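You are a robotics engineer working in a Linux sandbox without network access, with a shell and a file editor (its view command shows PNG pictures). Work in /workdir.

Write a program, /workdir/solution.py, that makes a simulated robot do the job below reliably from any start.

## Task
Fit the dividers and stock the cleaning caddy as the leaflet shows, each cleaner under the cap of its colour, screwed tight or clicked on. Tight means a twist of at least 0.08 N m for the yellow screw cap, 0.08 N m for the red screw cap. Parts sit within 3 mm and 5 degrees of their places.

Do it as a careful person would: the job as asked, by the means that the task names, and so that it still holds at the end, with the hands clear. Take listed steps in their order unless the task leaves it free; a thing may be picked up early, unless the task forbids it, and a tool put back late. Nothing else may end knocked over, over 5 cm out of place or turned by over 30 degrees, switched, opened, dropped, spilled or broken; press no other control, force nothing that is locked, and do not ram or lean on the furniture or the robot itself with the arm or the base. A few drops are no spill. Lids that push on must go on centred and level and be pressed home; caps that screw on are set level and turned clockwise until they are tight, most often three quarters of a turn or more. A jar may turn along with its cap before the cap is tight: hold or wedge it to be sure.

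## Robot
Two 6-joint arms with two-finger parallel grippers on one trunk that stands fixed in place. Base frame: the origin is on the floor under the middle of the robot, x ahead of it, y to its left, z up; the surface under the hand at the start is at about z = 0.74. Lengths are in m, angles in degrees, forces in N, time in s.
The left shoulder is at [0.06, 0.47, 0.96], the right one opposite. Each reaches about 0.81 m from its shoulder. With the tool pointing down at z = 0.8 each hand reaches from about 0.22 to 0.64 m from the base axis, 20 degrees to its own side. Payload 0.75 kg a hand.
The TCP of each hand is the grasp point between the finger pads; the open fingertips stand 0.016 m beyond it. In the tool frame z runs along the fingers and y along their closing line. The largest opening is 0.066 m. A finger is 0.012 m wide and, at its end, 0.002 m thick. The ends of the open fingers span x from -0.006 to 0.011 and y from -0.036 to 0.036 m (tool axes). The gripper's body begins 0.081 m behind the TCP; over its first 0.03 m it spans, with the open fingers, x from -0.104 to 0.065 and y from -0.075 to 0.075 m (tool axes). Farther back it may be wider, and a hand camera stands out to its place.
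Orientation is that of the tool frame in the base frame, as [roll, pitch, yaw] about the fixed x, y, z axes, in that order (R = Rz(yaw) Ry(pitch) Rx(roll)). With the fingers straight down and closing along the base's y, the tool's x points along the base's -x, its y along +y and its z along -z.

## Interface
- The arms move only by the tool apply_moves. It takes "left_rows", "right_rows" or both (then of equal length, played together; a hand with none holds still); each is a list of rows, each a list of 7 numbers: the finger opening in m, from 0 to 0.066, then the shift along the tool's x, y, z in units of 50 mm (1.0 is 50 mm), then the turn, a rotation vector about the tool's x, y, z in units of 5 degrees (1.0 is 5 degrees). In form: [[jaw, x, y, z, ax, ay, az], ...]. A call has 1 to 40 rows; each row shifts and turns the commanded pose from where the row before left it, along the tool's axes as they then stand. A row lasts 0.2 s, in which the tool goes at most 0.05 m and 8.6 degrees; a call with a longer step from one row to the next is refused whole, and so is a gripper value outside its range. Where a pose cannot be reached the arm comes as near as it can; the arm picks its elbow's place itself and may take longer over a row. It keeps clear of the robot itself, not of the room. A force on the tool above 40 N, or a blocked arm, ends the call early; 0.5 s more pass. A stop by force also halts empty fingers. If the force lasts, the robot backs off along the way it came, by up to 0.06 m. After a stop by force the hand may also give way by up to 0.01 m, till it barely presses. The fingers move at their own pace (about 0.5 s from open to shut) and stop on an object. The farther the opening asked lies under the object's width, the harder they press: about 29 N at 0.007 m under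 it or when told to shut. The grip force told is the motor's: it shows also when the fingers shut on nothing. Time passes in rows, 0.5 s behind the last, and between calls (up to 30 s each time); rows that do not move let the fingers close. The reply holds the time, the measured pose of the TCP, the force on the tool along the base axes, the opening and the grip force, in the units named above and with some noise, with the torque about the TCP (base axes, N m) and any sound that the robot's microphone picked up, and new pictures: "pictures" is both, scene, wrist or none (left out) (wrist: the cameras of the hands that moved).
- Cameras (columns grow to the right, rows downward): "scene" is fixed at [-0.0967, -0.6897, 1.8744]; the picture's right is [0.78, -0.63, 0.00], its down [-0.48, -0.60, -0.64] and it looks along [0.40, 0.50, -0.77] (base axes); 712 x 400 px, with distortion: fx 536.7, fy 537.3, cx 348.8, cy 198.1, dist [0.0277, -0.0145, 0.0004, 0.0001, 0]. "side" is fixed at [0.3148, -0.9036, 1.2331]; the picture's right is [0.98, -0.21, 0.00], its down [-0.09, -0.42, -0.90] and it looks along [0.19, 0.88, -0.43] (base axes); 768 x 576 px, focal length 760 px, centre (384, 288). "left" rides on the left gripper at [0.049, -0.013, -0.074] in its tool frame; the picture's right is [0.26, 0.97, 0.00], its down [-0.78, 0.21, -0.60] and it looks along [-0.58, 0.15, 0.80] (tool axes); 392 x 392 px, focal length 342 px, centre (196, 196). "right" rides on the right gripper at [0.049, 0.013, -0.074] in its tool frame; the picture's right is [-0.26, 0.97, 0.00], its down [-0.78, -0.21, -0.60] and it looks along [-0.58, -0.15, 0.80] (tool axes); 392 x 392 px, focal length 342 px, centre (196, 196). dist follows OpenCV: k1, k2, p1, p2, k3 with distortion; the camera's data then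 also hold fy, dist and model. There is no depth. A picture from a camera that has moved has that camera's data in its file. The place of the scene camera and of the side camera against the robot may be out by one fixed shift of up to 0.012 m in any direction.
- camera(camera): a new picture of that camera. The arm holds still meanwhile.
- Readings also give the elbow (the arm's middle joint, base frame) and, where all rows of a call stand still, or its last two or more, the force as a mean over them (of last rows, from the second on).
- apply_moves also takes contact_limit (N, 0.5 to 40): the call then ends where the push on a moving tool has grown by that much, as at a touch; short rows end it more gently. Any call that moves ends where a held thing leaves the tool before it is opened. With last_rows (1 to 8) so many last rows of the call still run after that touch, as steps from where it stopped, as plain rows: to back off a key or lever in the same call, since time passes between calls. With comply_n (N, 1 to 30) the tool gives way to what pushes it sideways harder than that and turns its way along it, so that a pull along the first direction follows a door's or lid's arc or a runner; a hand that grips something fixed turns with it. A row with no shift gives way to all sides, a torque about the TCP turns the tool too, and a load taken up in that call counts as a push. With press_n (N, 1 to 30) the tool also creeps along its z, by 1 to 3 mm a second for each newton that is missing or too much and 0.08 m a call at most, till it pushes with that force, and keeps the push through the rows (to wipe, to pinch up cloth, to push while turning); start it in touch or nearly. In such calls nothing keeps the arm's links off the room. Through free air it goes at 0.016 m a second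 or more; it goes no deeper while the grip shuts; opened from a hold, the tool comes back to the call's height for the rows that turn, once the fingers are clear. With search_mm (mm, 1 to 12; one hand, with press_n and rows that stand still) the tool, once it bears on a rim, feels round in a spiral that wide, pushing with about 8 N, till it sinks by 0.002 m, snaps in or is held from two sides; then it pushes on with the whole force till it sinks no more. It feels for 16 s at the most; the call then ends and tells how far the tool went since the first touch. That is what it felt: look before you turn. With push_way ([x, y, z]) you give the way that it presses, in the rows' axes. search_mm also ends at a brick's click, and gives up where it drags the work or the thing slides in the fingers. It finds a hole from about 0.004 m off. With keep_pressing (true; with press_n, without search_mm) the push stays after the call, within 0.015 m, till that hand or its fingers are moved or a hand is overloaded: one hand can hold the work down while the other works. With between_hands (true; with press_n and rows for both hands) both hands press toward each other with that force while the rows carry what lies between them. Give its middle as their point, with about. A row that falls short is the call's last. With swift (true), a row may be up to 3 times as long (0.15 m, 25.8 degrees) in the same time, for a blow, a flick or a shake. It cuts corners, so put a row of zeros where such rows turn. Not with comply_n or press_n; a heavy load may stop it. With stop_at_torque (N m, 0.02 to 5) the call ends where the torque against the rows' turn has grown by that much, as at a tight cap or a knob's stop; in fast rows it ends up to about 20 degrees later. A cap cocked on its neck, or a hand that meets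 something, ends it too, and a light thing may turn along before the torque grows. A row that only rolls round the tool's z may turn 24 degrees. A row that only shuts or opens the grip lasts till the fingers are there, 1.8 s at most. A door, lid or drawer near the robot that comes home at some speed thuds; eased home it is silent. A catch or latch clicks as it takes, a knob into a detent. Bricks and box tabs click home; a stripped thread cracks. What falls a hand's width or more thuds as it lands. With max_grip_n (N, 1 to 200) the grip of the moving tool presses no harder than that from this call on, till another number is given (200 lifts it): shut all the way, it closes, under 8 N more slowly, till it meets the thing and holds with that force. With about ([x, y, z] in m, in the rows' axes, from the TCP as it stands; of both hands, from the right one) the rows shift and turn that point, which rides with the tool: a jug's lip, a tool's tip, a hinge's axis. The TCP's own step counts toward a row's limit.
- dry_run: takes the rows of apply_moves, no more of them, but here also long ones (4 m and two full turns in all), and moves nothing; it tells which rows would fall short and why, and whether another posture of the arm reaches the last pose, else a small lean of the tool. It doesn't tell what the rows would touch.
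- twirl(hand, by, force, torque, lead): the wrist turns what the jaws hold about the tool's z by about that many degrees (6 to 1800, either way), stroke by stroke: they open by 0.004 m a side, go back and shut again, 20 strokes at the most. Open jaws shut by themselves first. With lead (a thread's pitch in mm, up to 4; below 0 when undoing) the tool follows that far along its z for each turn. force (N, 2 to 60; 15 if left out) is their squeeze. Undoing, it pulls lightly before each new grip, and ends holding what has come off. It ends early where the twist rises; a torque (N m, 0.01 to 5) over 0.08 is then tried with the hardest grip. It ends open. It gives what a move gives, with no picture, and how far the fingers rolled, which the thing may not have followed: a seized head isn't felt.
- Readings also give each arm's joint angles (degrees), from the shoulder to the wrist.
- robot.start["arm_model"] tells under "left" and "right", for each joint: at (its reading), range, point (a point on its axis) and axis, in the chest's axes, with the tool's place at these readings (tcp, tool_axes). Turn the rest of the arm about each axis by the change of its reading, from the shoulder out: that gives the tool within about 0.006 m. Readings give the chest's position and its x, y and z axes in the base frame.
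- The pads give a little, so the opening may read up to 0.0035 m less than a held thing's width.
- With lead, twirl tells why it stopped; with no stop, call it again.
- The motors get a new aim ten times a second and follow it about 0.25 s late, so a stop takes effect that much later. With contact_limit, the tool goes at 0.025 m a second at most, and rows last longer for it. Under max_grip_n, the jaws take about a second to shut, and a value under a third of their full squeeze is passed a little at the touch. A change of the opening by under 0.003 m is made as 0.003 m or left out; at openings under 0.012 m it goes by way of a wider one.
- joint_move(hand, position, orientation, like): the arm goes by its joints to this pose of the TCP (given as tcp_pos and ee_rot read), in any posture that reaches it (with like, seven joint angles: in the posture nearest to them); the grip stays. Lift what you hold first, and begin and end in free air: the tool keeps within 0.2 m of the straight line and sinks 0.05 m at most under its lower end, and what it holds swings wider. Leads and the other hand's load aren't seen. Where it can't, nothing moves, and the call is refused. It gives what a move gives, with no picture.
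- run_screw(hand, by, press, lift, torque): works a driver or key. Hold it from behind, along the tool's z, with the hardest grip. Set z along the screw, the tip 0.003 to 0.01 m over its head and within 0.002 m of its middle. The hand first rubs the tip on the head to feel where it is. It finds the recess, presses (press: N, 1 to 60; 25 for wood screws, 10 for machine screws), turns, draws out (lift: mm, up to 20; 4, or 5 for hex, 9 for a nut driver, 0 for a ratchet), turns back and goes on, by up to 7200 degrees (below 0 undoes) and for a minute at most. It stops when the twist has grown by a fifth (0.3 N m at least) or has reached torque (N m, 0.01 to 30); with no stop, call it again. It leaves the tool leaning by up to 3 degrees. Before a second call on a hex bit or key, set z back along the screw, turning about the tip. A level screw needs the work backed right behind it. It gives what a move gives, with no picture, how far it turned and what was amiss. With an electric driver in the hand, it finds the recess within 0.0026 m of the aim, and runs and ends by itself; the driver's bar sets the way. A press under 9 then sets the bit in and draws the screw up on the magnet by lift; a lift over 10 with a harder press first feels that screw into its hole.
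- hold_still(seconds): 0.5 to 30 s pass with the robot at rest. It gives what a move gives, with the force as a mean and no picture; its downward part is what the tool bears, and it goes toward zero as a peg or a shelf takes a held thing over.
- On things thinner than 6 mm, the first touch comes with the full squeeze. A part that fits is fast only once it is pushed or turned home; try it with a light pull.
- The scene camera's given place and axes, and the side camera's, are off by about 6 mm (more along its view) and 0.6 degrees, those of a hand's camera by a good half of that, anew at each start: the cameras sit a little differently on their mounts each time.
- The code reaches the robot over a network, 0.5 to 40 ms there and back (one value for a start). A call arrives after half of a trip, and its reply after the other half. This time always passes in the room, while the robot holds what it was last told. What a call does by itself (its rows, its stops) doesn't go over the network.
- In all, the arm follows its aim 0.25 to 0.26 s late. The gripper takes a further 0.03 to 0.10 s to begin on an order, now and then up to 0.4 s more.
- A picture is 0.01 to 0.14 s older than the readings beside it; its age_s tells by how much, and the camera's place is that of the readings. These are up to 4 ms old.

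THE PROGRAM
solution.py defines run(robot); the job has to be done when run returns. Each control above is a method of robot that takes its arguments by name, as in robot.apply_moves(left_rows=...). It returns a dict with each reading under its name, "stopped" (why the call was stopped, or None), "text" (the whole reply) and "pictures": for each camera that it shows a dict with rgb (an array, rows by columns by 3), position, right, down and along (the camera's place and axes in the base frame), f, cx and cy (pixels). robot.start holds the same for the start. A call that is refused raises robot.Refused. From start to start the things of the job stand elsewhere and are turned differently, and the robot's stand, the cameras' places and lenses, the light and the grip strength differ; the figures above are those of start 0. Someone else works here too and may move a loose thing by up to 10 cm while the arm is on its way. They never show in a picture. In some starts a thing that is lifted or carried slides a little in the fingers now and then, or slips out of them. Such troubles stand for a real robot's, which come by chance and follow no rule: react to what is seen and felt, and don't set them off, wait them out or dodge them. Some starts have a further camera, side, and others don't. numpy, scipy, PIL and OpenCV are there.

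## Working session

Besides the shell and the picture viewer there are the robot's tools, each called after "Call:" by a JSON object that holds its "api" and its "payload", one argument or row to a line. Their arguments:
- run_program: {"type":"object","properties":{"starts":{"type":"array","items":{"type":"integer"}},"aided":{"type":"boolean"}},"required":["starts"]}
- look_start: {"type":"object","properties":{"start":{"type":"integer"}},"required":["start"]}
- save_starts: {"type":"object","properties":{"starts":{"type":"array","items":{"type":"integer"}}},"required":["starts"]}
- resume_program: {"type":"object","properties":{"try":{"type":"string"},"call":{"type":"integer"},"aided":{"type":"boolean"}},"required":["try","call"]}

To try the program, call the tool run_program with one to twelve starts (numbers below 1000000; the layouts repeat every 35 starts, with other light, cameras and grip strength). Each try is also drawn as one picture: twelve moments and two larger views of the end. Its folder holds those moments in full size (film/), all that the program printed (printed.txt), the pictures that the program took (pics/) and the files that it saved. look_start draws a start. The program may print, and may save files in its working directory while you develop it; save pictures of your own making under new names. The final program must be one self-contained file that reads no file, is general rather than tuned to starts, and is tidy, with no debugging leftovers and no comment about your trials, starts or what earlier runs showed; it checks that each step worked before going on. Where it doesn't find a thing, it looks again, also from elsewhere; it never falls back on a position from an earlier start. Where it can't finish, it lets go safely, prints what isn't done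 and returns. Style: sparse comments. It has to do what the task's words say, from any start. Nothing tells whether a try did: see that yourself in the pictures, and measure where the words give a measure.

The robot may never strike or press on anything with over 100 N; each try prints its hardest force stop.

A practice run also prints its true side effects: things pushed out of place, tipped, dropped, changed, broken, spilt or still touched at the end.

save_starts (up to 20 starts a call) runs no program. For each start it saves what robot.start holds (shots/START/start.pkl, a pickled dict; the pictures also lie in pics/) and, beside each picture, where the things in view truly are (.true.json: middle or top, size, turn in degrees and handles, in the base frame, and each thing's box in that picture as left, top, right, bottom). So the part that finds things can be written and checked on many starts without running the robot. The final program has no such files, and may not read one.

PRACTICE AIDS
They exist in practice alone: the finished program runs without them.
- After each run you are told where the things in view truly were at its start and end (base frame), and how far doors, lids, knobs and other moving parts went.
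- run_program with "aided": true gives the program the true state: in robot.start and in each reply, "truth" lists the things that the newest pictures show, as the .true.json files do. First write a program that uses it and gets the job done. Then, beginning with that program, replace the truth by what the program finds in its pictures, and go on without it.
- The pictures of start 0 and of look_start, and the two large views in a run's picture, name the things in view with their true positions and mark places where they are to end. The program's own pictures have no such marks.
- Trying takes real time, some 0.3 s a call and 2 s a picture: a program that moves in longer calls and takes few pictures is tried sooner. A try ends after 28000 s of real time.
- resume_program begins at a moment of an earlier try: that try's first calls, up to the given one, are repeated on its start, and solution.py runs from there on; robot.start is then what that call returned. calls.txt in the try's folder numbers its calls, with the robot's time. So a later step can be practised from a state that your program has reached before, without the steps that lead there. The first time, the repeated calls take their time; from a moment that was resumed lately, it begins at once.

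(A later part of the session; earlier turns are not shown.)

```bash
cd /workdir && cat src/f_scene.py src/g_body.py
```

```text
GOOD_FIT = 0.42
DEBUG = False  # dbg


class Scene:
    """The things of the job, and what the hands' cameras tell about them."""

    def __init__(self, start):
        belief = self.belief = Belief()
        self.left, self.right = Arm(belief, "left", start), Arm(belief, "right", start)
        self.arms = (self.left, self.right)
        self.caddy = Thing(belief, "caddy", "caddy", "white", caddy_shape())
        self.dividers = [Thing(belief, "long divider", "divider", "teal", long_shape())] + [
            Thing(belief, f"short divider {k}", "divider", "teal", short_shape()) for k in (1, 2)]
        self.cleaners = [Thing(belief, f"{colour} {kind}", kind, colour, CLEANER_SHAPES[kind](colour))
                         for colour, kind, _, _ in STOCK]
        self.caps = [Thing(belief, f"{colour} cap", "screw cap" if kind == "bottle" else "push cap", colour,
                           cap_shape(colour, *CAP_SIZES[kind])) for colour, kind, _, _ in STOCK]
        self.rack = Thing(belief, "rack", "rack", "teal", rack_shape(dict(zip(self.dividers, CLIPS))))
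        self.things = [self.caddy] + self.dividers + self.cleaners + self.caps

    def known(self):
        return [thing for thing in self.things if thing.pose is not None]

    @staticmethod
    def loose(things):
        return [thing for thing in things if thing.parent is None]

    def pieces(self, C, without=None, toward=None):
        """The solids that a camera at C may see; with toward, only those in line with that thing."""
        back = inv(C)
        pieces = [("stand", ROBOT_STAND, back)]
        for thing in self.known():
            T = back @ thing.where()
            if thing is not without and (toward is None or self.in_line(C[:3, 3], thing, toward)):
                pieces += [(thing.name, solid, T) for solid in thing.solids]
        for arm in self.arms:
            T = back @ arm.where()
            if arm.fingers is not without:
                own = norm(C[:3, 3] - arm.camera.where()[:3, 3]) < MM
                solids = finger_shapes(round(arm.width, 4), False) + ([] if own else GRIPPER)
                pieces += [(arm.name, solid, T) for solid in solids]
        return pieces

    @staticmethod
    def in_line(eye, a, b):
        u, v = a.centre() - eye, b.centre() - eye
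        apart = np.arccos(np.clip(u @ v / norm(u) / norm(v), -1, 1))
        return apart < np.arcsin(min(1, a.radius / norm(u))) + np.arcsin(min(1, b.radius / norm(v))) + 0.1

    def fit(self, arm, pic, node, within=None):
        T, G, S = self.belief.between(arm.camera, node)
        others = self.pieces(arm.camera.where(), node, node if isinstance(node, Thing) else None)
        return G, S, trace(pic, node, T, S, others, within)

    def fit_fingers(self, arm, pic):
        arm.fingers.solids = finger_shapes(round(arm.width, 4), True)
        return self.fit(arm, pic, arm.fingers)

    def in_view(self, arm, pic, thing):
        Q = carry(inv(arm.camera.where()), thing.centre())
        margin = thing.radius / max(Q[2], 0.05) * pic.focal[0] * 0.7
        return Q[2] > 0.03 and norm(Q) < 0.65 and pic.inside(pic.project(Q[None]), -margin)[0]

    def observe(self, arm, pic, things):
        """Refine the things' poses from a picture; returns, for those in sight, the share of their outline found."""
        shares = {}
        for thing in things:
            if thing.pose is None or not self.in_view(arm, pic, thing):
                continue
            G, S, fit = self.fit(arm, pic, thing)
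            if fit is None:
                continue
            if fit.share < 0.6:
                if fit.points < 30 or (thing.fast and thing in self.dividers) or self.hidden(arm, pic, thing):
                    continue
                G, S, fit = self.refit(arm, pic, thing, fit) or (G, S, fit)
            if fit.share > GOOD_FIT:
                self.belief.fuse(G, S, fit)
            shares[thing], thing.doubted = fit.share, fit.share < (GOOD_FIT if thing.doubted else 0.15)
        return shares

    def hidden(self, arm, pic, thing):
        return (thing is not self.caddy and not thing.rides_on(arm)
                and self.filled(arm.camera.where(), pic, thing, thing.where())[0] < 0.25)

    def refit(self, arm, pic, thing, poor):
        """A clearly better fit on the idea that the thing has been pushed, or has slid in the fingers."""
        saved, moved = self.belief.P.copy(), thing.parent if thing.fast else thing
        moved.loosen(spread(6, 6, 5, 5) if moved.parent in self.arms else spread(3, 3, 4, 0) if moved.parent in self.cleaners
                     else spread(6, 1, 3 if moved.kind == "divider" else 0.5, 4))
        G, S, fit = self.fit(arm, pic, thing)
        if fit and fit.share > max(0.55, poor.share + 0.15) and fit.points > 0.6 * poor.points:
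            print('   refit',thing.name,'%.2f -> %.2f'%(poor.share,fit.share),fit.step/U)  # dbg
            return G, S, fit
        self.belief.P = saved

    @staticmethod
    def on_level(C, pic, uv, z):
        rays = pic.rays(uv) @ C[:3, :3].T
        return C[:3, 3] + rays * ((z - C[2, 3]) / np.minimum(rays[:, 2], -0.05))[:, None]

    @staticmethod
    def silhouette(C, pic, thing, pose, paint, grow=0):
        mask, T = np.zeros(pic.rgb.shape[:2], np.uint8), inv(C) @ pose
        for solid in thing.solids:
            Q = carry(T, solid.verts)
            if solid.paint == paint and Q[:, 2].min() > 0.01:
                cv2.fillConvexPoly(mask, cv2.convexHull(np.rint(pic.project(Q)).astype(np.int32)), 1)
        return cv2.dilate(mask, np.ones((2 * grow + 1,) * 2, np.uint8)) > 0

    def unclaimed(self, C, pic, thing):
        """Where the picture has the thing's paint and no other known thing accounts for it."""
        mask = pic.paint[thing.paint] > 0.5
        for other in self.known():
            if other is not thing and any(solid.paint == thing.paint for solid in other.solids):
                mask &= ~self.silhouette(C, pic, other, other.where(), thing.paint, 3)
        return mask

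    def blob_guesses(self, C, pic, thing):
        mask, foot, guesses = self.unclaimed(C, pic, thing), TABLE + TRAY, []
        count, labels, stats, _ = cv2.connectedComponentsWithStats(mask.astype(np.uint8), connectivity=4)
        for k in 1 + np.flatnonzero(stats[1:, cv2.CC_STAT_AREA] > 120):
            blob, options = np.argwhere(labels == k)[:, ::-1], []
            for level in (0.15, 0.3, 0.45, 0.6, 0.75) if thing in self.cleaners else (0.55,):
                points = self.on_level(C, pic, blob, foot + level * thing.height)[:, :2]
                centre, yaw = points.mean(0), 0.0
                if thing.kind == "divider":
                    along = np.linalg.eigh(np.cov(points.T))[1][:, 1]
                    ends = np.percentile((points - centre) @ along, [1, 99])
                    slant = thing.height * abs((centre - C[:2, 3]) @ along) / (C[2, 3] - foot - level * thing.height)
                    if not 0.55 < np.ptp(ends) / (2 * thing.half[0] + slant) < 1.2:
                        continue
                    centre, yaw = centre + along * ends.mean(), np.arctan2(along[1], along[0])
                if 0.15 < centre[0] < (0.77 if thing.kind == "divider" else 0.72) and abs(centre[1]) < 0.65:
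                    shape = self.silhouette(C, pic, thing, standing(*centre, foot, yaw), thing.paint)
                    covered = (shape & mask).sum()
                    if covered > (0.07 if thing in self.cleaners else 0.15) * shape.sum() and len(blob) < 1.8 * shape.sum():
                        options.append((covered - 0.2 * shape.sum(), centre, yaw))
            if options:
                _, centre, yaw = max(options, key=lambda option: option[0])
                guesses += [(standing(*centre, foot, yaw + turn * DEG), blob)
                            for turn in ((0, 30, -30) if thing.kind == "bottle" else (0,))]
        return guesses

    def rack_guesses(self, C, pic):
        """Slide the rack's shape, at many headings, over each large patch of its paint."""
        mask, foot, peaks = self.unclaimed(C, pic, self.rack), TABLE + TRAY, []
        vote = (np.where(mask, 1, -1) * (1 - pic.paint["dark"])).astype(np.float32)
        vote = cv2.copyMakeBorder(cv2.resize(vote, None, fx=0.5, fy=0.5, interpolation=cv2.INTER_AREA), *[24] * 4, 0)
        _, _, stats, middles = cv2.connectedComponentsWithStats(mask.astype(np.uint8))
        yaws = np.arange(0, 360, 12) * DEG if self.rack.pose is None else heading(self.rack.pose) + np.arange(-36, 37, 12) * DEG
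        for uv in middles[1:][stats[1:, cv2.CC_STAT_AREA] > 700]:
            for yaw in yaws:
                at = uv
                for _ in range(2):
                    pose = standing(*self.on_level(C, pic, at, foot + 0.03)[0, :2], foot, yaw)
                    shape = self.silhouette(C, pic, self.rack, pose, "teal")[::2, ::2].astype(np.float32)
                    _, score, _, shift = cv2.minMaxLoc(cv2.matchTemplate(vote, shape, cv2.TM_CCORR))
                    at = at + 2 * (np.array(shift) - 24)
                peaks.append((score, standing(*self.on_level(C, pic, at, foot + 0.03)[0, :2], foot, yaw)))
        peaks.sort(key=lambda peak: -peak[0])
        return [(T, np.argwhere(mask & self.silhouette(C, pic, self.rack, T, "teal", 20))[:, ::-1])
                for score, T in peaks[:3] if score > 300]

    def caddy_guesses(self, C, pic):
        """Slide the rim's shape, at many headings, over a map of all that is not table."""
        pitch, corner = 4 * MM, np.array([0.05, -0.6])
        cells = np.stack(np.meshgrid(np.arange(190), np.arange(300), indexing="ij"), -1)
        Q = carry(inv(C), np.dstack([corner + cells * pitch, np.full(cells.shape[:2], TABLE + CADDY_RIM)]))
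        uv = pic.project(np.maximum(Q, (-9, -9, 0.01)).reshape(-1, 3)).reshape(cells.shape)
        solid = pic.paint["white"]
        if any(thing.parent is self.caddy for thing in self.known()):
            solid = np.max([solid] + [pic.paint[name] for name in HUES], axis=0)
        seen = pic.inside(uv) * (1 - sample(pic.paint["dark"], uv))
        top = (seen * (sample(solid, uv) - 0.5)).astype(np.float32)
        offsets = np.stack(np.meshgrid(*[np.arange(-38, 39) * pitch] * 2, indexing="ij"), -1)
        peaks, last = [], 0 if self.caddy.pose is None else heading(self.caddy.where())
        for yaw in last + np.radians(np.arange(-90, 90, 10)):
            out = (np.abs(offsets @ about(2, yaw)[:2, :2]) - (0.105, 0.069)).max(-1)
            inner, ring = out < 0, (out > 0.008) & (out < 0.032)
            score = cv2.filter2D(top, -1, inner / inner.sum() - ring / ring.sum(), borderType=cv2.BORDER_CONSTANT)
            score[int((0.68 - corner[0]) / pitch):] = -1
            cell = np.unravel_index(score.argmax(), score.shape)
            peaks.append((score.max(), standing(*(corner + np.array(cell) * pitch), TABLE, yaw)))
        peaks.sort(key=lambda peak: -peak[0])
        return [(T, None) for score, T in peaks[:4] if score > 0.3]

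    def filled(self, C, pic, thing, pose):
        """How much of the thing shows at this pose, and the share of that which has its paint; labels are left out."""
        T = inv(C) @ pose
        corners = pic.project(np.maximum(np.vstack([carry(T, solid.verts) for solid in thing.solids]), (-9, -9, 0.02)))
        uv = np.stack(np.meshgrid(*np.linspace(corners.min(0), corners.max(0), 30).T), -1).reshape(-1, 2)
        rays = pic.rays(uv)
        which, depth = cast([(thing.name, solid, T) for solid in thing.solids], rays)
        uv, rays, depth, which = (a[which >= 0] for a in (uv, rays, depth, which))
        shown = pic.inside(uv, 0) & (cast(self.pieces(C, thing, thing), rays)[1] > depth)
        plain = shown & (np.array([solid.paint for solid in thing.solids])[which] == thing.paint)
        if thing in self.cleaners:
            plain &= carry(inv(T), rays * depth[:, None])[:, 2] > 0.68 * thing.height
        if plain.sum() < 5:
            return shown.sum() / max(len(shown), 1), 0.0
        return shown.mean(), (sample(pic.paint[thing.paint], uv[None, plain]) > (0.5 if thing is self.caddy else 0.2)).mean()

    def find(self, arm, pic, thing):
        """Search a picture for a thing, wherever it may stand."""
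        C, best = arm.camera.where(), None
        before, saved = (thing.pose, thing.parent), self.belief.P.copy()
        sigmas = {"caddy": spread(50, 0.2, 0.1, 8), "divider": spread(50, 1, 0.7, 8), "rack": spread(50, 0.5, 0.2, 6),
                  "bottle": spread(50, 1.5, 0.2, 12)}.get(thing.kind, spread(50, 2, 0.2, 0.5))
        guesses = (self.caddy_guesses(C, pic) if thing is self.caddy else self.rack_guesses(C, pic) if thing is self.rack
                   else self.blob_guesses(C, pic, thing))
        for T, blob in guesses:
            thing.put(T, sigmas)
            G, S, fit = self.fit(arm, pic, thing, within=12)
            if fit is None or fit.points < (100 if thing in (self.caddy, self.rack) else 25):
                continue
            thing.pose = C @ nudge(inv(C) @ T, fit.step)
            shown, fill = self.filled(C, pic, thing, thing.pose)
            merit = fit.share * ramp(shown, 0.45, 0.65) * (ramp(fill, 0.7, 0.9) if thing in self.caps else ramp(fill, 0.55, 0.8))
            if blob is not None:
                merit *= self.silhouette(C, pic, thing, thing.pose, thing.paint, 2)[blob[:, 1], blob[:, 0]].mean() ** 2
            if DEBUG: print('      ',thing.name,thing.pose[:3,3],'share %.2f n %d shown %.2f fill %.2f merit %.2f'%(fit.share,fit.points,shown,fill,merit),self.crowded(thing))  # dbg
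            if merit > (best[0] if best else 0.42) and not self.crowded(thing):
                best = merit, T, G, S, fit
        if best is None:
            (thing.pose, thing.parent), self.belief.P = before, saved
            return False
        thing.put(best[1], sigmas)
        self.belief.fuse(*best[2:])
        thing.doubted = False
        return True

    def crowded(self, thing):
        """Whether this pose would put the thing and another loose one in the same place."""
        for other in self.known():
            if other is not thing and other.parent is None and not other.doubted:
                for a, b in ((thing, other), (other, thing)):
                    if (np.abs(carry(inv(a.where()), b.centre())[:2]) < a.half + 0.3 * b.half.min()).all():
                        return True
        return False

    def label_side(self, arm, pic):
        """+1 if the picture shows the label where the caddy's pose has it, -1 if opposite, 0 if it cannot tell."""
        C, T = arm.camera.where(), self.caddy.where()
        for side in (1, -1):
            patch = carry(T, MM * np.array(block(np.arange(-38, 39, 4), (-69.5 * side,), np.arange(20, 45, 4))))
            sight = C[:3, 3] - patch.mean(0)
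            if -side * T[:3, 1] @ sight < 0.17 * norm(sight):
                continue
            Q = carry(inv(C), patch)
            distance = np.linalg.norm(Q, axis=1)
            uv = pic.project(Q)
            shown = pic.inside(uv) & (cast(self.pieces(C), Q / distance[:, None])[1] > distance - 3 * MM)
            if shown.mean() > 0.35:
                teal, white = (sample(pic.paint[name], uv[None, shown]).mean() for name in ("teal", "white"))
                return side if teal > 0.25 else -side if teal < 0.04 and white > 0.5 else 0
        return 0
FAST, STEADY, SLOW = 0.04, 0.025, 0.008
OPEN = 0.066


class Trouble(Exception):
    pass


def raised(T, dz):
    return frame(T[:3, 3] + UP * dz, T[:3, :3])


@lru_cache(maxsize=None)
def skin(solid, pitch=0.009):
    """Points spread over a solid's surface."""
    corners, points = solid.verts, []
    for a, b, c in corners[ConvexHull(corners).simplices]:
        n = int(max(norm(a - b), norm(b - c), norm(c - a)) / pitch) + 1
        points += [a + (b - a) * i / n + (c - a) * j / n for i in range(n + 1) for j in range(n + 1 - i)]
    points = np.vstack([corners, points])
    return points[np.unique(np.rint(points / pitch * 1.5), axis=0, return_index=True)[1]]


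@lru_cache(maxsize=None)
def hand_skin(jaw):
    return np.vstack([skin(s) for s in finger_shapes(jaw, False)] + [skin(s, 0.02) for s in GRIPPER])


class Body(Scene):
    """Moving and looking."""

    def __init__(self, robot):
        super().__init__(robot.start)
        self.robot, self.heard = robot, ""

    def call(self, control, **arguments):
        try:
            reply = getattr(self.robot, control)(**arguments)
        except self.robot.Refused as refusal:
            raise Trouble(f"{control} was refused: {refusal}")
        self.heard += str(reply.get("heard", ""))
        for arm in self.arms:
            arm.sense(reply)
        return reply

    def shoot(self, arm):
        pic = Picture(self.robot.camera(camera=arm.name)["pictures"][arm.name])
        arm.took(pic)
        return pic

    def look(self, arm, first=()):
        pic = self.shoot(arm)
        first = list(first)
        return self.observe(arm, pic, first + [thing for thing in self.known() if thing not in first])

    def bones(self, arm, T):
        """Balls that cover the forearm and hand: their centres and radii."""
        q = arm.joints(T, -4 * DEG)
        points = arm.chain(arm.q if q is None else q)[1]
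        balls = np.array([(0, 0, 0, 25), (0, 25, -30, 35), (0, -25, -30, 35), (0, 45, -90, 42), (0, -45, -90, 42),
                          (42, 0, -90, 30), (-45, 0, -130, 40), (-90, 0, -125, 38), (0, 0, -150, 45)]) * MM
        fore = np.c_[np.linspace(points[2], points[3], 6), np.full(6, 0.05)]
        return np.vstack([np.c_[carry(T, balls[:, :3]), balls[:, 3]], fore])

    def other(self, arm):
        return self.left if arm is self.right else self.right

    def apart(self, arm, T, other_at=None):
        other = self.other(arm)
        a, b = self.bones(arm, T), self.bones(other, other.where() if other_at is None else other_at)
        return (np.linalg.norm(a[:, None, :3] - b[:, :3], axis=2) - a[:, 3:] - b[:, 3]).min()

    def room(self, points, skip=(), placed=None, least=0.04):
        """How near the points come to any thing; placed gives things other poses than their present ones."""
        least = min(least, KEEP_OUT.distance(points))
        for thing in self.known():
            if thing in skip:
                continue
            near = carry(inv((placed or {}).get(thing, thing.where())), points)
            near = near[np.linalg.norm(near - thing.middle, axis=1) < thing.radius + least]
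            for solid in thing.solids if len(near) else ():
                least = min(least, solid.distance(near))
        return least

    def load_of(self, arm):
        return [thing for thing in self.known() if thing.rides_on(arm)]

    def clearance(self, arm, T):
        """Room around the hand and its load in free travel; trays are allowed for by height alone."""
        points, load = [hand_skin(round(arm.jaw if arm.held is None else arm.width, 3))], self.load_of(arm)
        for thing in load:
            points += [carry(inv(arm.where()) @ thing.where(), skin(solid, 0.015)) for solid in thing.solids]
        points = carry(T, np.vstack(points))
        return min(self.room(points, load), points[:, 2].min() - TABLE - 0.015)

    def route(self, arm, goals, pace):
        """A joint path through the goals, along straight lines where the joints allow; None if out of range."""
        path, T, q = [], arm.where(), arm.q
        for goal in goals:
            end = arm.joints(goal, -3 * DEG)
            if end is None:
                return None
            rough = arm.side * (end[0] - q[0] - end[5] + q[5])
            change = goal[:3, :3] @ T[:3, :3].T
            turn = rough + wrap(heading(change) - rough)
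            rest, shift = rotvec(about(2, -turn) @ change), goal[:3, 3] - T[:3, 3]
            n = int(max(norm(shift), np.hypot(turn, norm(rest)) / 3.5) / pace) + 1
            line = [arm.joints(frame(T[:3, 3] + f * shift, about(2, f * turn) @ rot(f * rest) @ T[:3, :3]), -5 * DEG)
                    for f in np.arange(1, n + 1) / n]
            if any(step is None for step in line) or np.abs(np.diff([q] + line, axis=0)).max() > 25 * DEG:
                line = list(np.linspace(q, end, int(norm((end - q) * LEVERS) / pace) + 2)[1:])
            path, T, q = path + line, goal, end
        return path

    def follow(self, paths, free=True):
        """Lead the arms along their joint paths."""
        before = {arm: arm.q for arm in paths}
        rows = {arm: arm.rows(path) for arm, path in paths.items()}
        count = max(map(len, rows.values()))
        for first in range(0, count, 40):
            part = {arm.name + "_rows": np.array(own + [[arm.jaw] + [0] * 6] * (count - len(own)))[first:first + 40].tolist()
                    for arm, own in rows.items()}
            reply = self.call("apply_moves", **part)
            stopped = reply["stopped"] or ("out of reach" if "out of reach" in reply["text"] else None)
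            if stopped:
                for arm in paths:
                    arm.aim = arm.read
                raise Trouble(f"stopped on the way: {stopped}")
        for arm in paths if free else ():
            arm.learn(before[arm])

    def move(self, arm, *goals, pace=STEADY, free=True):
        path = self.route(arm, goals, pace)
        if path is None:
            raise Trouble(f"the {arm.name} hand does not reach that far")
        self.follow({arm: path}, free)

    def settle(self, arm, goal, point=(0, 0, 0), within=MM, tries=4, free=True):
        """Come down anew until the point, given in the tool, stands at its place; the joints stop a little at random."""
        for k in range(tries):
            miss = carry(goal, point) - carry(arm.where(), point)
            if norm(miss[:2]) < within * (1 + k / 8) and abs(miss[2]) < 3.5 * MM:
                return
            self.move(arm, self.drawn_in(arm, raised(goal, 0.007)), goal, pace=0.005, free=free)

    def drawn_in(self, arm, T):
        """The pose itself if it is in reach, else the nearest such pose toward the shoulder."""
        inward = (arm.shoulder - T[:3, 3]) * (1, 1, 0)
        for step in np.arange(0, 0.16, 0.01):
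            near = frame(T[:3, 3] + step * inward / norm(inward), T[:3, :3])
            if arm.joints(near) is not None:
                return near
        return T

    def leaned(self, arm, T, pivot):
        """The pose itself if it is in reach, else the pose tipped about the pivot until it is."""
        axis = about(2, self.bearing(arm, pivot))[:, 1]
        for angle in np.arange(0, 12) * DEG:
            near = frame(pivot, rot(-angle * axis)) @ frame(-pivot) @ T
            if arm.joints(near, -DEG) is not None:
                return near
        return T

    def way_to(self, arm, goal, pace):
        """A joint path to the goal over everything in between."""
        here, best = arm.where(), None
        wanted = min(0.018, self.clearance(arm, here) - MM, self.clearance(arm, goal) - MM)
        for rise in (None, 0, 0.02, 0.04, 0.07, 0.1, 0.14):
            level = max(here[2, 3], goal[2, 3]) + (rise or 0)
            vias = [self.drawn_in(arm, raised(T, level - T[2, 3])) for T in (here, goal) if level > T[2, 3] + MM]
            path = self.route(arm, ([] if rise is None else vias) + [goal], pace)
            if path:
                spare = min(self.clearance(arm, T) - (0.018 if min(norm((T - end)[:2, 3]) for end in (here, goal)) > 0.03
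                                                       else wanted) for T in map(arm.reached, path))
                if spare >= 0:
                    return path
                if best is None or spare > best[0] + 2 * MM:
                    best = spare, path
        if best is None:
            raise Trouble(f"the {arm.name} hand has no way to go")
        return best[1]

    def travel(self, goals):
        paths = {arm: self.way_to(arm, goal, STEADY if arm.held else FAST) for arm, goal in goals.items()}
        for arm, path in paths.items():
            other = self.other(arm)
            if other not in goals and min(self.apart(arm, arm.reached(q)) for q in path) < 0.012:
                self.follow({other: self.way_to(other, self.home(other), STEADY)})
        self.follow(paths)

    def back_off(self, arm, height):
        """Rise after a push or a stop."""
        goal = self.drawn_in(arm, raised(arm.where(), height))
        if arm.joints(goal, -3 * DEG) is None:
            goal = arm.reached(np.clip(arm.q - (0, height / LEVERS[1], 0, 0, 0, 0), LOWEST, HIGHEST))
        self.move(arm, goal, pace=0.015, free=False)
        self.take_aim(arm)

    def take_aim(self, arm):
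        """Give the motors a known aim, where the arm stands."""
        arm.aim = arm.chain(arm.q - arm.rest(arm.q))[0]
        self.call("joint_move", hand=arm.name, position=arm.aim[:3, 3].tolist(),
                  orientation=Rotation.from_matrix(arm.aim[:3, :3]).as_euler("xyz", degrees=True).tolist(),
                  like=np.degrees(np.insert(arm.q, 2, 0)).tolist())

    def jaws(self, arm, opening, **options):
        arm.jaw = float(np.clip(opening, 0, OPEN))
        return self.call("apply_moves", **{arm.name + "_rows": [[arm.jaw, 0, 0, 0, 0, 0, 0]]}, **options)

    def vantages(self, arm, target, yaw, lean, distance, swing):
        """Poses in reach whose camera has the target in the middle, each with its distance from the wish."""
        options = [(abs(turn) + abs(tip) + 90 * abs(scale - 1), turn, tip, scale) for turn, tip, scale in product(
            range(-swing, swing + 1, 15), range(-30, 41, 10), (1, 0.85, 1.15, 1.3, 1.5, 0.7))]
        for cost, turn, tip, scale in sorted(options, key=lambda option: option[0]):
            R = pointing(yaw + turn * DEG, lean + tip * DEG)
            T = frame(target - R @ carry(arm.camera.pose, UP * distance * scale), R)
            if T[2, 3] > TABLE + 0.08 and arm.joints(T, 6 * DEG) is not None:
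                yield cost, T

    def first_clear(self, arm, options, other_at=()):
        for _, T in options:
            if all(self.apart(arm, T, at) > 0.035 for at in other_at) and self.clearance(arm, T) > 0.03:
                return T
        raise Trouble(f"the {arm.name} camera has no place to look from")

    def vantage(self, arm, target, yaw, lean, distance):
        return self.first_clear(arm, self.vantages(arm, target, yaw, lean, distance, 60))

    @staticmethod
    def bearing(arm, point):
        return np.arctan2(*(point - arm.shoulder)[1::-1])

    def home(self, arm):
        return frame((0.3, -0.33 * arm.side, 1.0), pointing(arm.side * 25 * DEG))
```

```bash
cd /workdir && cat src/h_search.py src/i_handle.py src/j_place.py
```

```text
# views over the table: the point in their middle, and the hand's turn and lean in degrees
SURVEY = {"left": ((0.54, 0.13, 0), (0.47, 0.27, -10), (0.45, 0.08, 15), (0.65, 0.15, -45, 10)),
          "right": ((0.55, -0.38, 0), (0.56, -0.35, 35), (0.52, -0.13, 0), (0.52, -0.1, -35))}


class Search(Body):
    """Finding the things."""

    def __init__(self, robot):
        super().__init__(robot)
        self.label_known = False

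    def overview(self, arm, x, y, turn=0, lean=-8):
        target = np.array([x, y, TABLE + 0.03])
        return self.vantage(arm, target, self.bearing(arm, target) + turn * DEG, lean * DEG, 0.38)

    def study(self, arm, pic, wanted):
        if any(divider.pose is None or divider in wanted for divider in self.loose(self.dividers)):
            self.find_rack(arm, pic)
        shares = self.observe(arm, pic, self.known())
        missing = [thing for thing in self.loose(self.caps + self.cleaners) if thing.pose is None or thing.doubted]
        for thing in dict.fromkeys(missing + wanted):
            if shares.get(thing, 0) < GOOD_FIT and self.find(arm, pic, thing):
                shares[thing] = 1.0
        return shares

    def find_rack(self, arm, pic):
        """In their tray's clips the dividers hide each other's borders, so they are first found as one."""
        clips = {divider: y for divider, y in zip(self.dividers, CLIPS) if divider.parent is None}
        before, self.rack.solids = {divider: divider.pose for divider in clips}, rack_shape(clips)
        for divider in clips:
            divider.pose = None
        found = self.find(arm, pic, self.rack)
        for divider, y in clips.items():
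            divider.pose = before[divider]
            if found:
                divider.put(standing(0, y * MM, 0), spread(1.5, 0.5, 0.7, 0.5), self.rack)
                divider.hand_to(None)

    def calibrate(self, arm, shots):
        """The fingers show where the camera sits on the hand; the picture that agrees best with the rest is used."""
        fits = []
        for pic in shots:
            arm.took(pic)
            fits.append(self.fit_fingers(arm, pic))
        fits = [fit for fit in fits if fit[2] and fit[2].share > 0.6]
        if fits:
            self.belief.fuse(*min(fits, key=lambda a: sum(norm((a[2].step - b[2].step)[:3]) for b in fits)))

    def survey(self):
        """Look over the table. The pictures are gone through twice, as the first pass finds the wrists' errors."""
        shots = {arm: [] for arm in self.arms}
        for arm in self.arms:
            arm.jaw = OPEN
        for k in range(4):
            self.travel({arm: self.overview(arm, *SURVEY[arm.name][k]) for arm in self.arms})
            for arm in self.arms:
                shots[arm].append(self.shoot(arm))
        for arm in self.arms:
            self.calibrate(arm, shots[arm])
        prior = self.belief.P.copy()
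        for _ in range(2):
            self.belief.P, self.label_known = prior.copy(), False
            for thing in [*self.things, self.rack]:
                thing.pose = None
            for arm in self.arms:
                arm.errors[[0, *range(6, 18)]] = 0
            for k in range(4):
                for arm in self.arms:
                    arm.took(shots[arm][k])
                for arm in self.arms:
                    self.study(arm, shots[arm][k], [self.caddy] if self.caddy.pose is None else [])
                    self.read_label(arm, shots[arm][k])

    def read_label(self, arm, pic):
        side = self.label_side(arm, pic) if self.caddy.pose is not None and not self.label_known else 0
        if side:
            self.label_known = True
            self.caddy.pose = self.caddy.pose @ standing(0, 0, 0, (side < 0) * np.pi)

    def seek(self, arm, thing):
        """Look for a thing around its last known place, then all over the table."""
        spots = [] if thing.pose is None else [(*thing.centre()[:2], turn) for turn in (0, 40, -40)]
        tries = [(arm, spot) for spot in spots + list(SURVEY[arm.name])]
        tries += [(each, (x, -y * each.side, turn)) for each in (arm, self.other(arm))
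                  for x, y, turn in product((0.55, 0.33), (0.1, 0.28, 0.45), (-25, 25))]
        for each, spot in tries:
            if each.held:
                continue
            try:
                self.travel({each: self.overview(each, *spot)})
            except Trouble:
                continue
            if self.study(each, self.shoot(each), [thing]).get(thing, 0) > GOOD_FIT:
                return
        raise Trouble(f"the {thing.name} cannot be found")

    def find_label(self):
        arm = self.right
        for k in range(6):
            if self.label_known:
                return
            T = self.caddy.where()
            facing = heading(T) + np.pi / 2
            facing = wrap(facing - self.bearing(arm, T[:3, 3]), np.pi) + self.bearing(arm, T[:3, 3]) + (k % 2) * np.pi
            eye = arm if k < 4 else self.left
            try:
                self.travel({eye: self.vantage(eye, self.caddy.centre(), wrap(facing), 0, 0.28 + 0.04 * (k // 2))})
            except Trouble:
                continue
            pic = self.shoot(eye)
            self.study(eye, pic, [self.caddy])
            self.read_label(eye, pic)
        if not self.label_known:
            raise Trouble("the caddy's label cannot be seen")
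PAD = np.array([1.5, 0, 6]) * MM
TIP = np.array([3.5, 0, 14.9]) * MM
SQUEEZE = {"push cap": 14}
Grip = namedtuple("Grip", "cost tool point width opening")


def gripping(cost, point, R, width, opening, pad=PAD):
    point = np.array(point, float)
    return Grip(cost, frame(point - R @ pad, R), point, width, opening)


class Handling(Search):
    """Choosing grips, and picking things up and letting them go."""

    def cap_on(self, thing):
        return next((cap for cap in self.caps if cap.parent is thing), None)

    def grips(self, arm, thing):
        """Ways to take a thing, as tool poses in the thing's frame."""
        if thing is self.caddy:
            for side, x, yaw, lean, roll in product((1, -1), (0, 12, -12), (0, 180), range(-10, 41, 10), (0, 5, -5, 10, -10)):
                yield gripping(abs(x) + abs(lean) + 5 * abs(roll), np.array([x, side * 67.7, 49]) * MM,
                               pointing(yaw * DEG, lean * DEG, roll * DEG), 3 * MM, 0.03)
        elif thing.kind == "divider":
            spots = (0, 18, 55, 70, 82) if thing is self.dividers[0] else (18, 32, 45)
            for x, side, yaw, lean, roll in product(spots, (1, -1), (0, 180), range(0, 41, 10), range(-36, 37, 3)):
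                yield gripping(0.12 * x + 0.3 * lean + 2 * abs(roll), np.array([side * x, 0, 45]) * MM,
                               pointing(yaw * DEG, lean * DEG, roll * DEG), 3 * MM, 0.02)
        else:
            piece = self.cap_on(thing) or thing
            base, width = heading(thing.where()), 2 * piece.half[0]
            heights = {"bottle": (75, 80), "shaker": (76,), "can": (88,)}.get(piece.kind, (max(12, 700 * piece.height),))
            foot = 0 if piece is thing else piece.pose[2, 3]
            yaws = base + np.arange(4) * np.pi / 2 if piece.kind == "bottle" else np.radians(np.arange(-180, 180, 15))
            leans = (0,) if thing.kind == "screw cap" else range(0, 36, 5)
            rolls = (0, 3, -3) if piece in self.cleaners else (0,)
            for height, yaw, lean, roll, slack in product(heights, yaws, leans, rolls, (18, 9)):
                turn = abs(wrap(yaw - self.bearing(arm, thing.centre()))) / DEG
                yield gripping(height - heights[0] + lean + 6 * abs(roll) + 0.2 * turn + 2 * (18 - slack),
                               UP * (foot + height * MM), pointing(yaw - base, lean * DEG, roll * DEG),
                               width, min(OPEN, width + slack * MM), PAD * UP if piece.kind == "screw cap" else PAD)

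    def hand_room(self, T, jaw, thing):
        return self.room(carry(T, hand_skin(round(jaw, 3))), [thing, self.cap_on(thing)])

    def squared(self, thing, tool, point):
        """The tool's pose on the thing once the fingers have squeezed it square."""
        across = tool[:3, 1] * (1, 1, 0)
        if thing.kind in ("caddy", "divider", "bottle") and not self.cap_on(thing):
            across = np.rint(across / np.abs(across).max() * 0.7)
        turn = np.cross(tool[:3, 1], across / norm(across))
        R = rot(turn * np.arcsin(norm(turn)) / max(norm(turn), 1e-9)) @ tool[:3, :3]
        return frame(point - R @ (carry(inv(tool), point) * (1, 0, 1)), R)

    def choose(self, arm, thing, places, lift, rise):
        """The easiest grip that has room and reach where the thing stands, and at one of its places if it has any."""
        T, options = thing.where(), []
        for grip in sorted(self.grips(arm, thing), key=lambda grip: grip.cost):
            if options and grip.cost > min(option[0] for option in options):
                break
            tool = T @ grip.tool
            if arm.joints(tool, 3 * DEG) is None or arm.joints(raised(tool, lift)) is None:
                continue
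            spare = self.hand_room(tool, grip.opening, thing)
            if spare > MM and not places:
                options.append((grip.cost, grip, None))
            held = self.squared(thing, grip.tool, grip.point)
            for extra, place in places if spare > MM else ():
                tool = place @ held
                if arm.joints(tool, 4 * DEG) is not None and arm.joints(raised(tool, rise), 2 * DEG) is not None:
                    tool = raised(tool, 0.006 if thing.kind == "divider" else 0)
                    room = min(spare, self.hand_room(tool, min(OPEN, grip.width + 0.01), thing))
                    if room > MM:
                        options.append((grip.cost + extra + 4 * max(0, 7 - room / MM), grip, place))
        if not options:
            raise Trouble(f"no grip on the {thing.name} is in reach")
        return min(options, key=lambda option: option[0])[1:]

    def reach_for(self, arm, thing, grip):
        """Look at a thing from close by and bring the open fingers down around it."""
        hover = max(thing.height - grip.point[2], 0.008) + 0.03
        arm.jaw = OPEN
        self.travel({arm: self.drawn_in(arm, raised(thing.where() @ grip.tool, hover))})
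        thing.loosen(spread(2, 0.2, 1.5 if thing.kind == "divider" else 0, 1))
        shares = self.look(arm, [thing])
        if max(shares.get(thing, 0), shares.get(self.cap_on(thing), 0)) < GOOD_FIT:
            raise Trouble(f"the {thing.name} is not where it was")
        arm.jaw = grip.opening
        tool = self.leaned(arm, thing.where() @ grip.tool, carry(thing.where(), grip.point))
        self.move(arm, self.drawn_in(arm, raised(tool, hover - 0.014)), pace=SLOW)
        self.move(arm, tool, pace=SLOW)
        if arm.where()[2, 3] > tool[2, 3] + 0.009:
            raise Trouble(f"the fingers do not come down around the {thing.name}")
        self.settle(arm, tool, within=2.5 * MM, tries=2)
        return tool

    def pick(self, arm, thing, grip, lift):
        tool = self.reach_for(arm, thing, grip)
        if thing.kind == "divider":  # tip it about its foot, or it would lever its tray along
            arm.jaw, foot = 0.009, carry(inv(tool) @ thing.where(), grip.point * (1, 1, 0.2))
            self.move(arm, tool @ frame((0, foot[1], 0)), pace=SLOW)
        self.jaws(arm, 0, max_grip_n=SQUEEZE.get((self.cap_on(thing) or thing).kind, 200))
        if not grip.width - 5 * MM < arm.width < grip.width + 6 * MM or arm.width < MM:
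            raise Trouble(f"the fingers missed the {thing.name}")
        thing.origin = thing.where()
        thing.hand_to(arm)
        thing.pose, arm.held, arm.gripped = inv(self.squared(thing, inv(thing.pose), grip.point)), thing, arm.width
        thing.loosen(spread(1.5, 1.5, 2, 1.5))
        self.move(arm, self.drawn_in(arm, raised(arm.where(), lift)), pace=0.015)

    def holding(self, arm, pose):
        """The tool's pose that puts its load at this pose."""
        return self.leaned(arm, pose @ inv(arm.held.pose), pose[:3, 3])

    def release(self, arm, parent):
        thing, arm.held = arm.held, None
        thing.hand_to(parent)
        self.jaws(arm, arm.width + 0.011)
        return thing

    def let_go(self, arm, parent, height=0.05):
        self.release(arm, parent)
        self.move(arm, self.drawn_in(arm, raised(arm.where(), height)), pace=0.015)
        self.jaws(arm, OPEN)

    def stand(self, thing, z, sigmas):
        thing.put(standing(*thing.pose[:2, 3], z, heading(thing.pose)), sigmas, thing.parent)

    def put_back(self, arm):
        thing = arm.held
        self.travel({arm: self.holding(arm, raised(thing.origin, 0.02))})
        self.look(arm, [thing])
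        self.move(arm, self.holding(arm, thing.origin), pace=0.005, free=False)
        self.let_go(arm, None)
        thing.put(thing.origin, spread(4, 1, 0.5, 4))

    def press(self, arm, point, forces, sound):
        """Push straight down with the fingertips, harder from one force to the next until the sound is heard."""
        options = []
        for turn in range(-90, 91, 30):
            R = pointing(self.bearing(arm, point) + turn * DEG)
            tool = self.leaned(arm, frame(point - R @ TIP, R), point)
            if arm.joints(tool, -DEG) is not None:
                options.append((min(0.015, self.hand_room(raised(tool, 0.02), 0.012, None)) - abs(turn) * 2e-5, tool))
        if not options:
            raise Trouble(f"the {arm.name} hand does not reach that far")
        tool, arm.jaw = max(options, key=lambda option: option[0])[1], 0.012
        self.travel({arm: self.drawn_in(arm, raised(tool, 0.02))})
        self.move(arm, raised(tool, 0.005), pace=0.005)
        self.settle(arm, raised(tool, 0.005), TIP, 1.5 * MM)
        q = arm.joints(tool, -3 * DEG)
        give, reached = arm.give(q, TIP, -UP), 0
        for force in forces:
            self.follow({arm: [q + f * give for f in [*np.linspace(reached, force, 6), force, force]]}, free=False)
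            print('     pressed',force,gap(tool,arm.where())/U)  # dbg
            reached = force
            if sound in self.heard:
                break
        self.follow({arm: [q + f * give for f in np.linspace(reached, 0, 6)]
                     + [arm.joints(self.drawn_in(arm, raised(tool, dz)), -5 * DEG) for dz in (0.01, 0.02, 0.035)]}, free=False)
        self.jaws(arm, OPEN)
class Placing(Handling):
    """One hand brings a part to its seat while the other one watches."""

    def __init__(self, robot):
        super().__init__(robot)
        self.failed_posts = []

    def host(self, part):
        return self.cleaners[self.caps.index(part)] if part in self.caps else self.caddy

    def seats(self, part):
        """The poses that a part may take on its host, each with a cost."""
        if part is self.dividers[0]:
            return [(0, standing(0, 0, CADDY_FLOOR, yaw)) for yaw in (0, np.pi)]
        if part in self.dividers:
            side = 1 if part is self.dividers[1] else -1
            return [(0, standing(side * CELL[0] / 2, 0, CADDY_FLOOR, yaw)) for yaw in (np.pi / 2, -np.pi / 2)]
        yaw = heading(part.where()) - heading(self.host(part).where())
        if part in self.caps:
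            return [(0.05 * abs(turn), standing(0, 0, CAP_SEATS[self.host(part).kind], yaw + turn * DEG))
                    for turn in range(-90, 91, 15)]
        _, _, column, row = STOCK[self.cleaners.index(part)]
        if part.kind == "bottle":
            yaw -= wrap(yaw, np.pi / 2)
        return [(100 * abs(turn), standing(column * CELL[0], row * CELL[1], CADDY_FLOOR, yaw + turn * np.pi / 2))
                for turn in (0, 1, -1)]

    def off(self, part, seat):
        return gap(self.host(part).where() @ seat, part.where())

    def over(self, arm, height):
        """The tool's pose that holds its load this high over its seat."""
        return self.holding(arm, self.host(arm.held).where() @ raised(arm.held.seat, height))

    @staticmethod
    def sight(origin, points, screens):
        distance, pieces = np.linalg.norm(points - origin, axis=1), []
        for solids, T in screens:
            T = frame(-origin) @ T
            pieces += [(None, solid, T) for solid in solids]
        return (cast(pieces, (points - origin) / distance[:, None])[1] > distance).mean()

    def post(self, worker, target, worker_at):
        """Send the free hand to where its camera has a good sight of the other one's load."""
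        eye, tool, load = self.other(worker), worker_at[0], self.load_of(worker)
        watched = {thing: tool @ inv(worker.where()) @ thing.where() for thing in load}
        watched.setdefault(self.host(worker.held), self.host(worker.held).where())
        points = np.vstack([carry(T, skin(solid, 0.015)) for thing, T in watched.items() for solid in thing.solids
                            if thing is not self.caddy or thing in load])
        points = points[points[:, 2] > points[:, 2].max() - 0.045]
        points = points[::1 + len(points) // 80]
        screens = [(finger_shapes(round(worker.width, 4), False) + GRIPPER, tool)]
        screens += [(thing.solids, thing.where()) for thing in self.known()
                    if thing not in watched and norm(thing.centre() - target) < 0.16]
        options = []
        for cost, T in self.vantages(eye, target, self.bearing(eye, target), 12 * DEG, 0.25, 90):
            lens, again = carry(T, eye.camera.pose[:3, 3]), any(norm(T[:3, 3] - spot) < 0.07 for spot in self.failed_posts)
            face = abs(watched[worker.held][:3, 1] @ (lens - target)) / norm(lens - target)
            edge_on = max(0, 0.5 - face) if worker.held in self.dividers else 0
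            options.append((0.0015 * cost + 0.3 * again + edge_on - self.sight(lens, points, screens), T))
        eye.jaw = OPEN
        self.travel({eye: self.first_clear(eye, sorted(options, key=lambda option: option[0]), worker_at)})

    def watch(self, part):
        """Both cameras look at a part and its host; a host that is out of their sight is trusted."""
        host = self.host(part)
        seen = [self.look(arm, dict.fromkeys([self.caddy, host, part])) for arm in self.arms]
        found = {thing for shares in seen for thing, share in shares.items() if share > GOOD_FIT}
        found |= {thing.parent for thing in found - {part}}
        for thing in (host, part):
            if thing not in found and (thing is part or any(thing in shares for shares in seen)):
                self.failed_posts += [arm.where()[:3, 3] for arm in self.arms]
                raise Trouble(f"the {thing.name} is not seen where it should be")

    def take(self, arm, part, lift, rise):
        """Pick a part up, unless it is in the hand already, by a grip that also suits its seat."""
        if arm.held is None:
            T = self.host(part).where()
            grip, place = self.choose(arm, part, [(cost, T @ seat) for cost, seat in self.seats(part)], lift, rise)
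            print('grip',part.name,grip.point/MM,'cost %.0f'%grip.cost,Rotation.from_matrix((part.where()@grip.tool)[:3,:3]).as_euler('xyz',degrees=True))  # dbg
            part.seat = inv(T) @ place
            self.pick(arm, part, grip, lift)

    def bring(self, arm, rise, sweep=()):
        part, tool = arm.held, self.over(arm, 0)
        target = carry(self.host(part).where() @ part.seat, UP * (0 if part in self.caps else 0.06))
        self.post(arm, target, [tool, raised(tool, rise), *sweep])
        self.travel({arm: self.over(arm, rise)})

    def line_up(self, arm, height, within):
        """Look and correct until the load hangs this high over its seat."""
        part = arm.held
        for k in range(5):
            self.watch(part)
            off = self.off(part, raised(part.seat, height))
            print('   off',off/U)  # dbg
            if off[2] < 5 * MM and norm(off[:2]) < within * (1 + k / 5) and norm(off[3:]) < (1.5 + k) * DEG:
                return
            self.move(arm, self.over(arm, height), pace=SLOW)
            self.settle(arm, self.over(arm, height), part.pose[:3, 3], within, 2)
        raise Trouble(f"the {part.name} does not come over its place")

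    def set_down(self, arm):
        cleaner = arm.held
        self.line_up(arm, 0.006, 3 * MM)
        self.move(arm, self.over(arm, -MM), pace=0.004, free=False)
        self.settle(arm, self.over(arm, -MM), cleaner.pose[:3, 3], free=False)
        print('   off',self.off(cleaner,cleaner.seat)/U)  # dbg
        self.let_go(arm, self.caddy, 0.06)
        self.stand(cleaner, CADDY_FLOOR, spread(2, 0.3, 0.2, 3))
        self.watch(cleaner)
```

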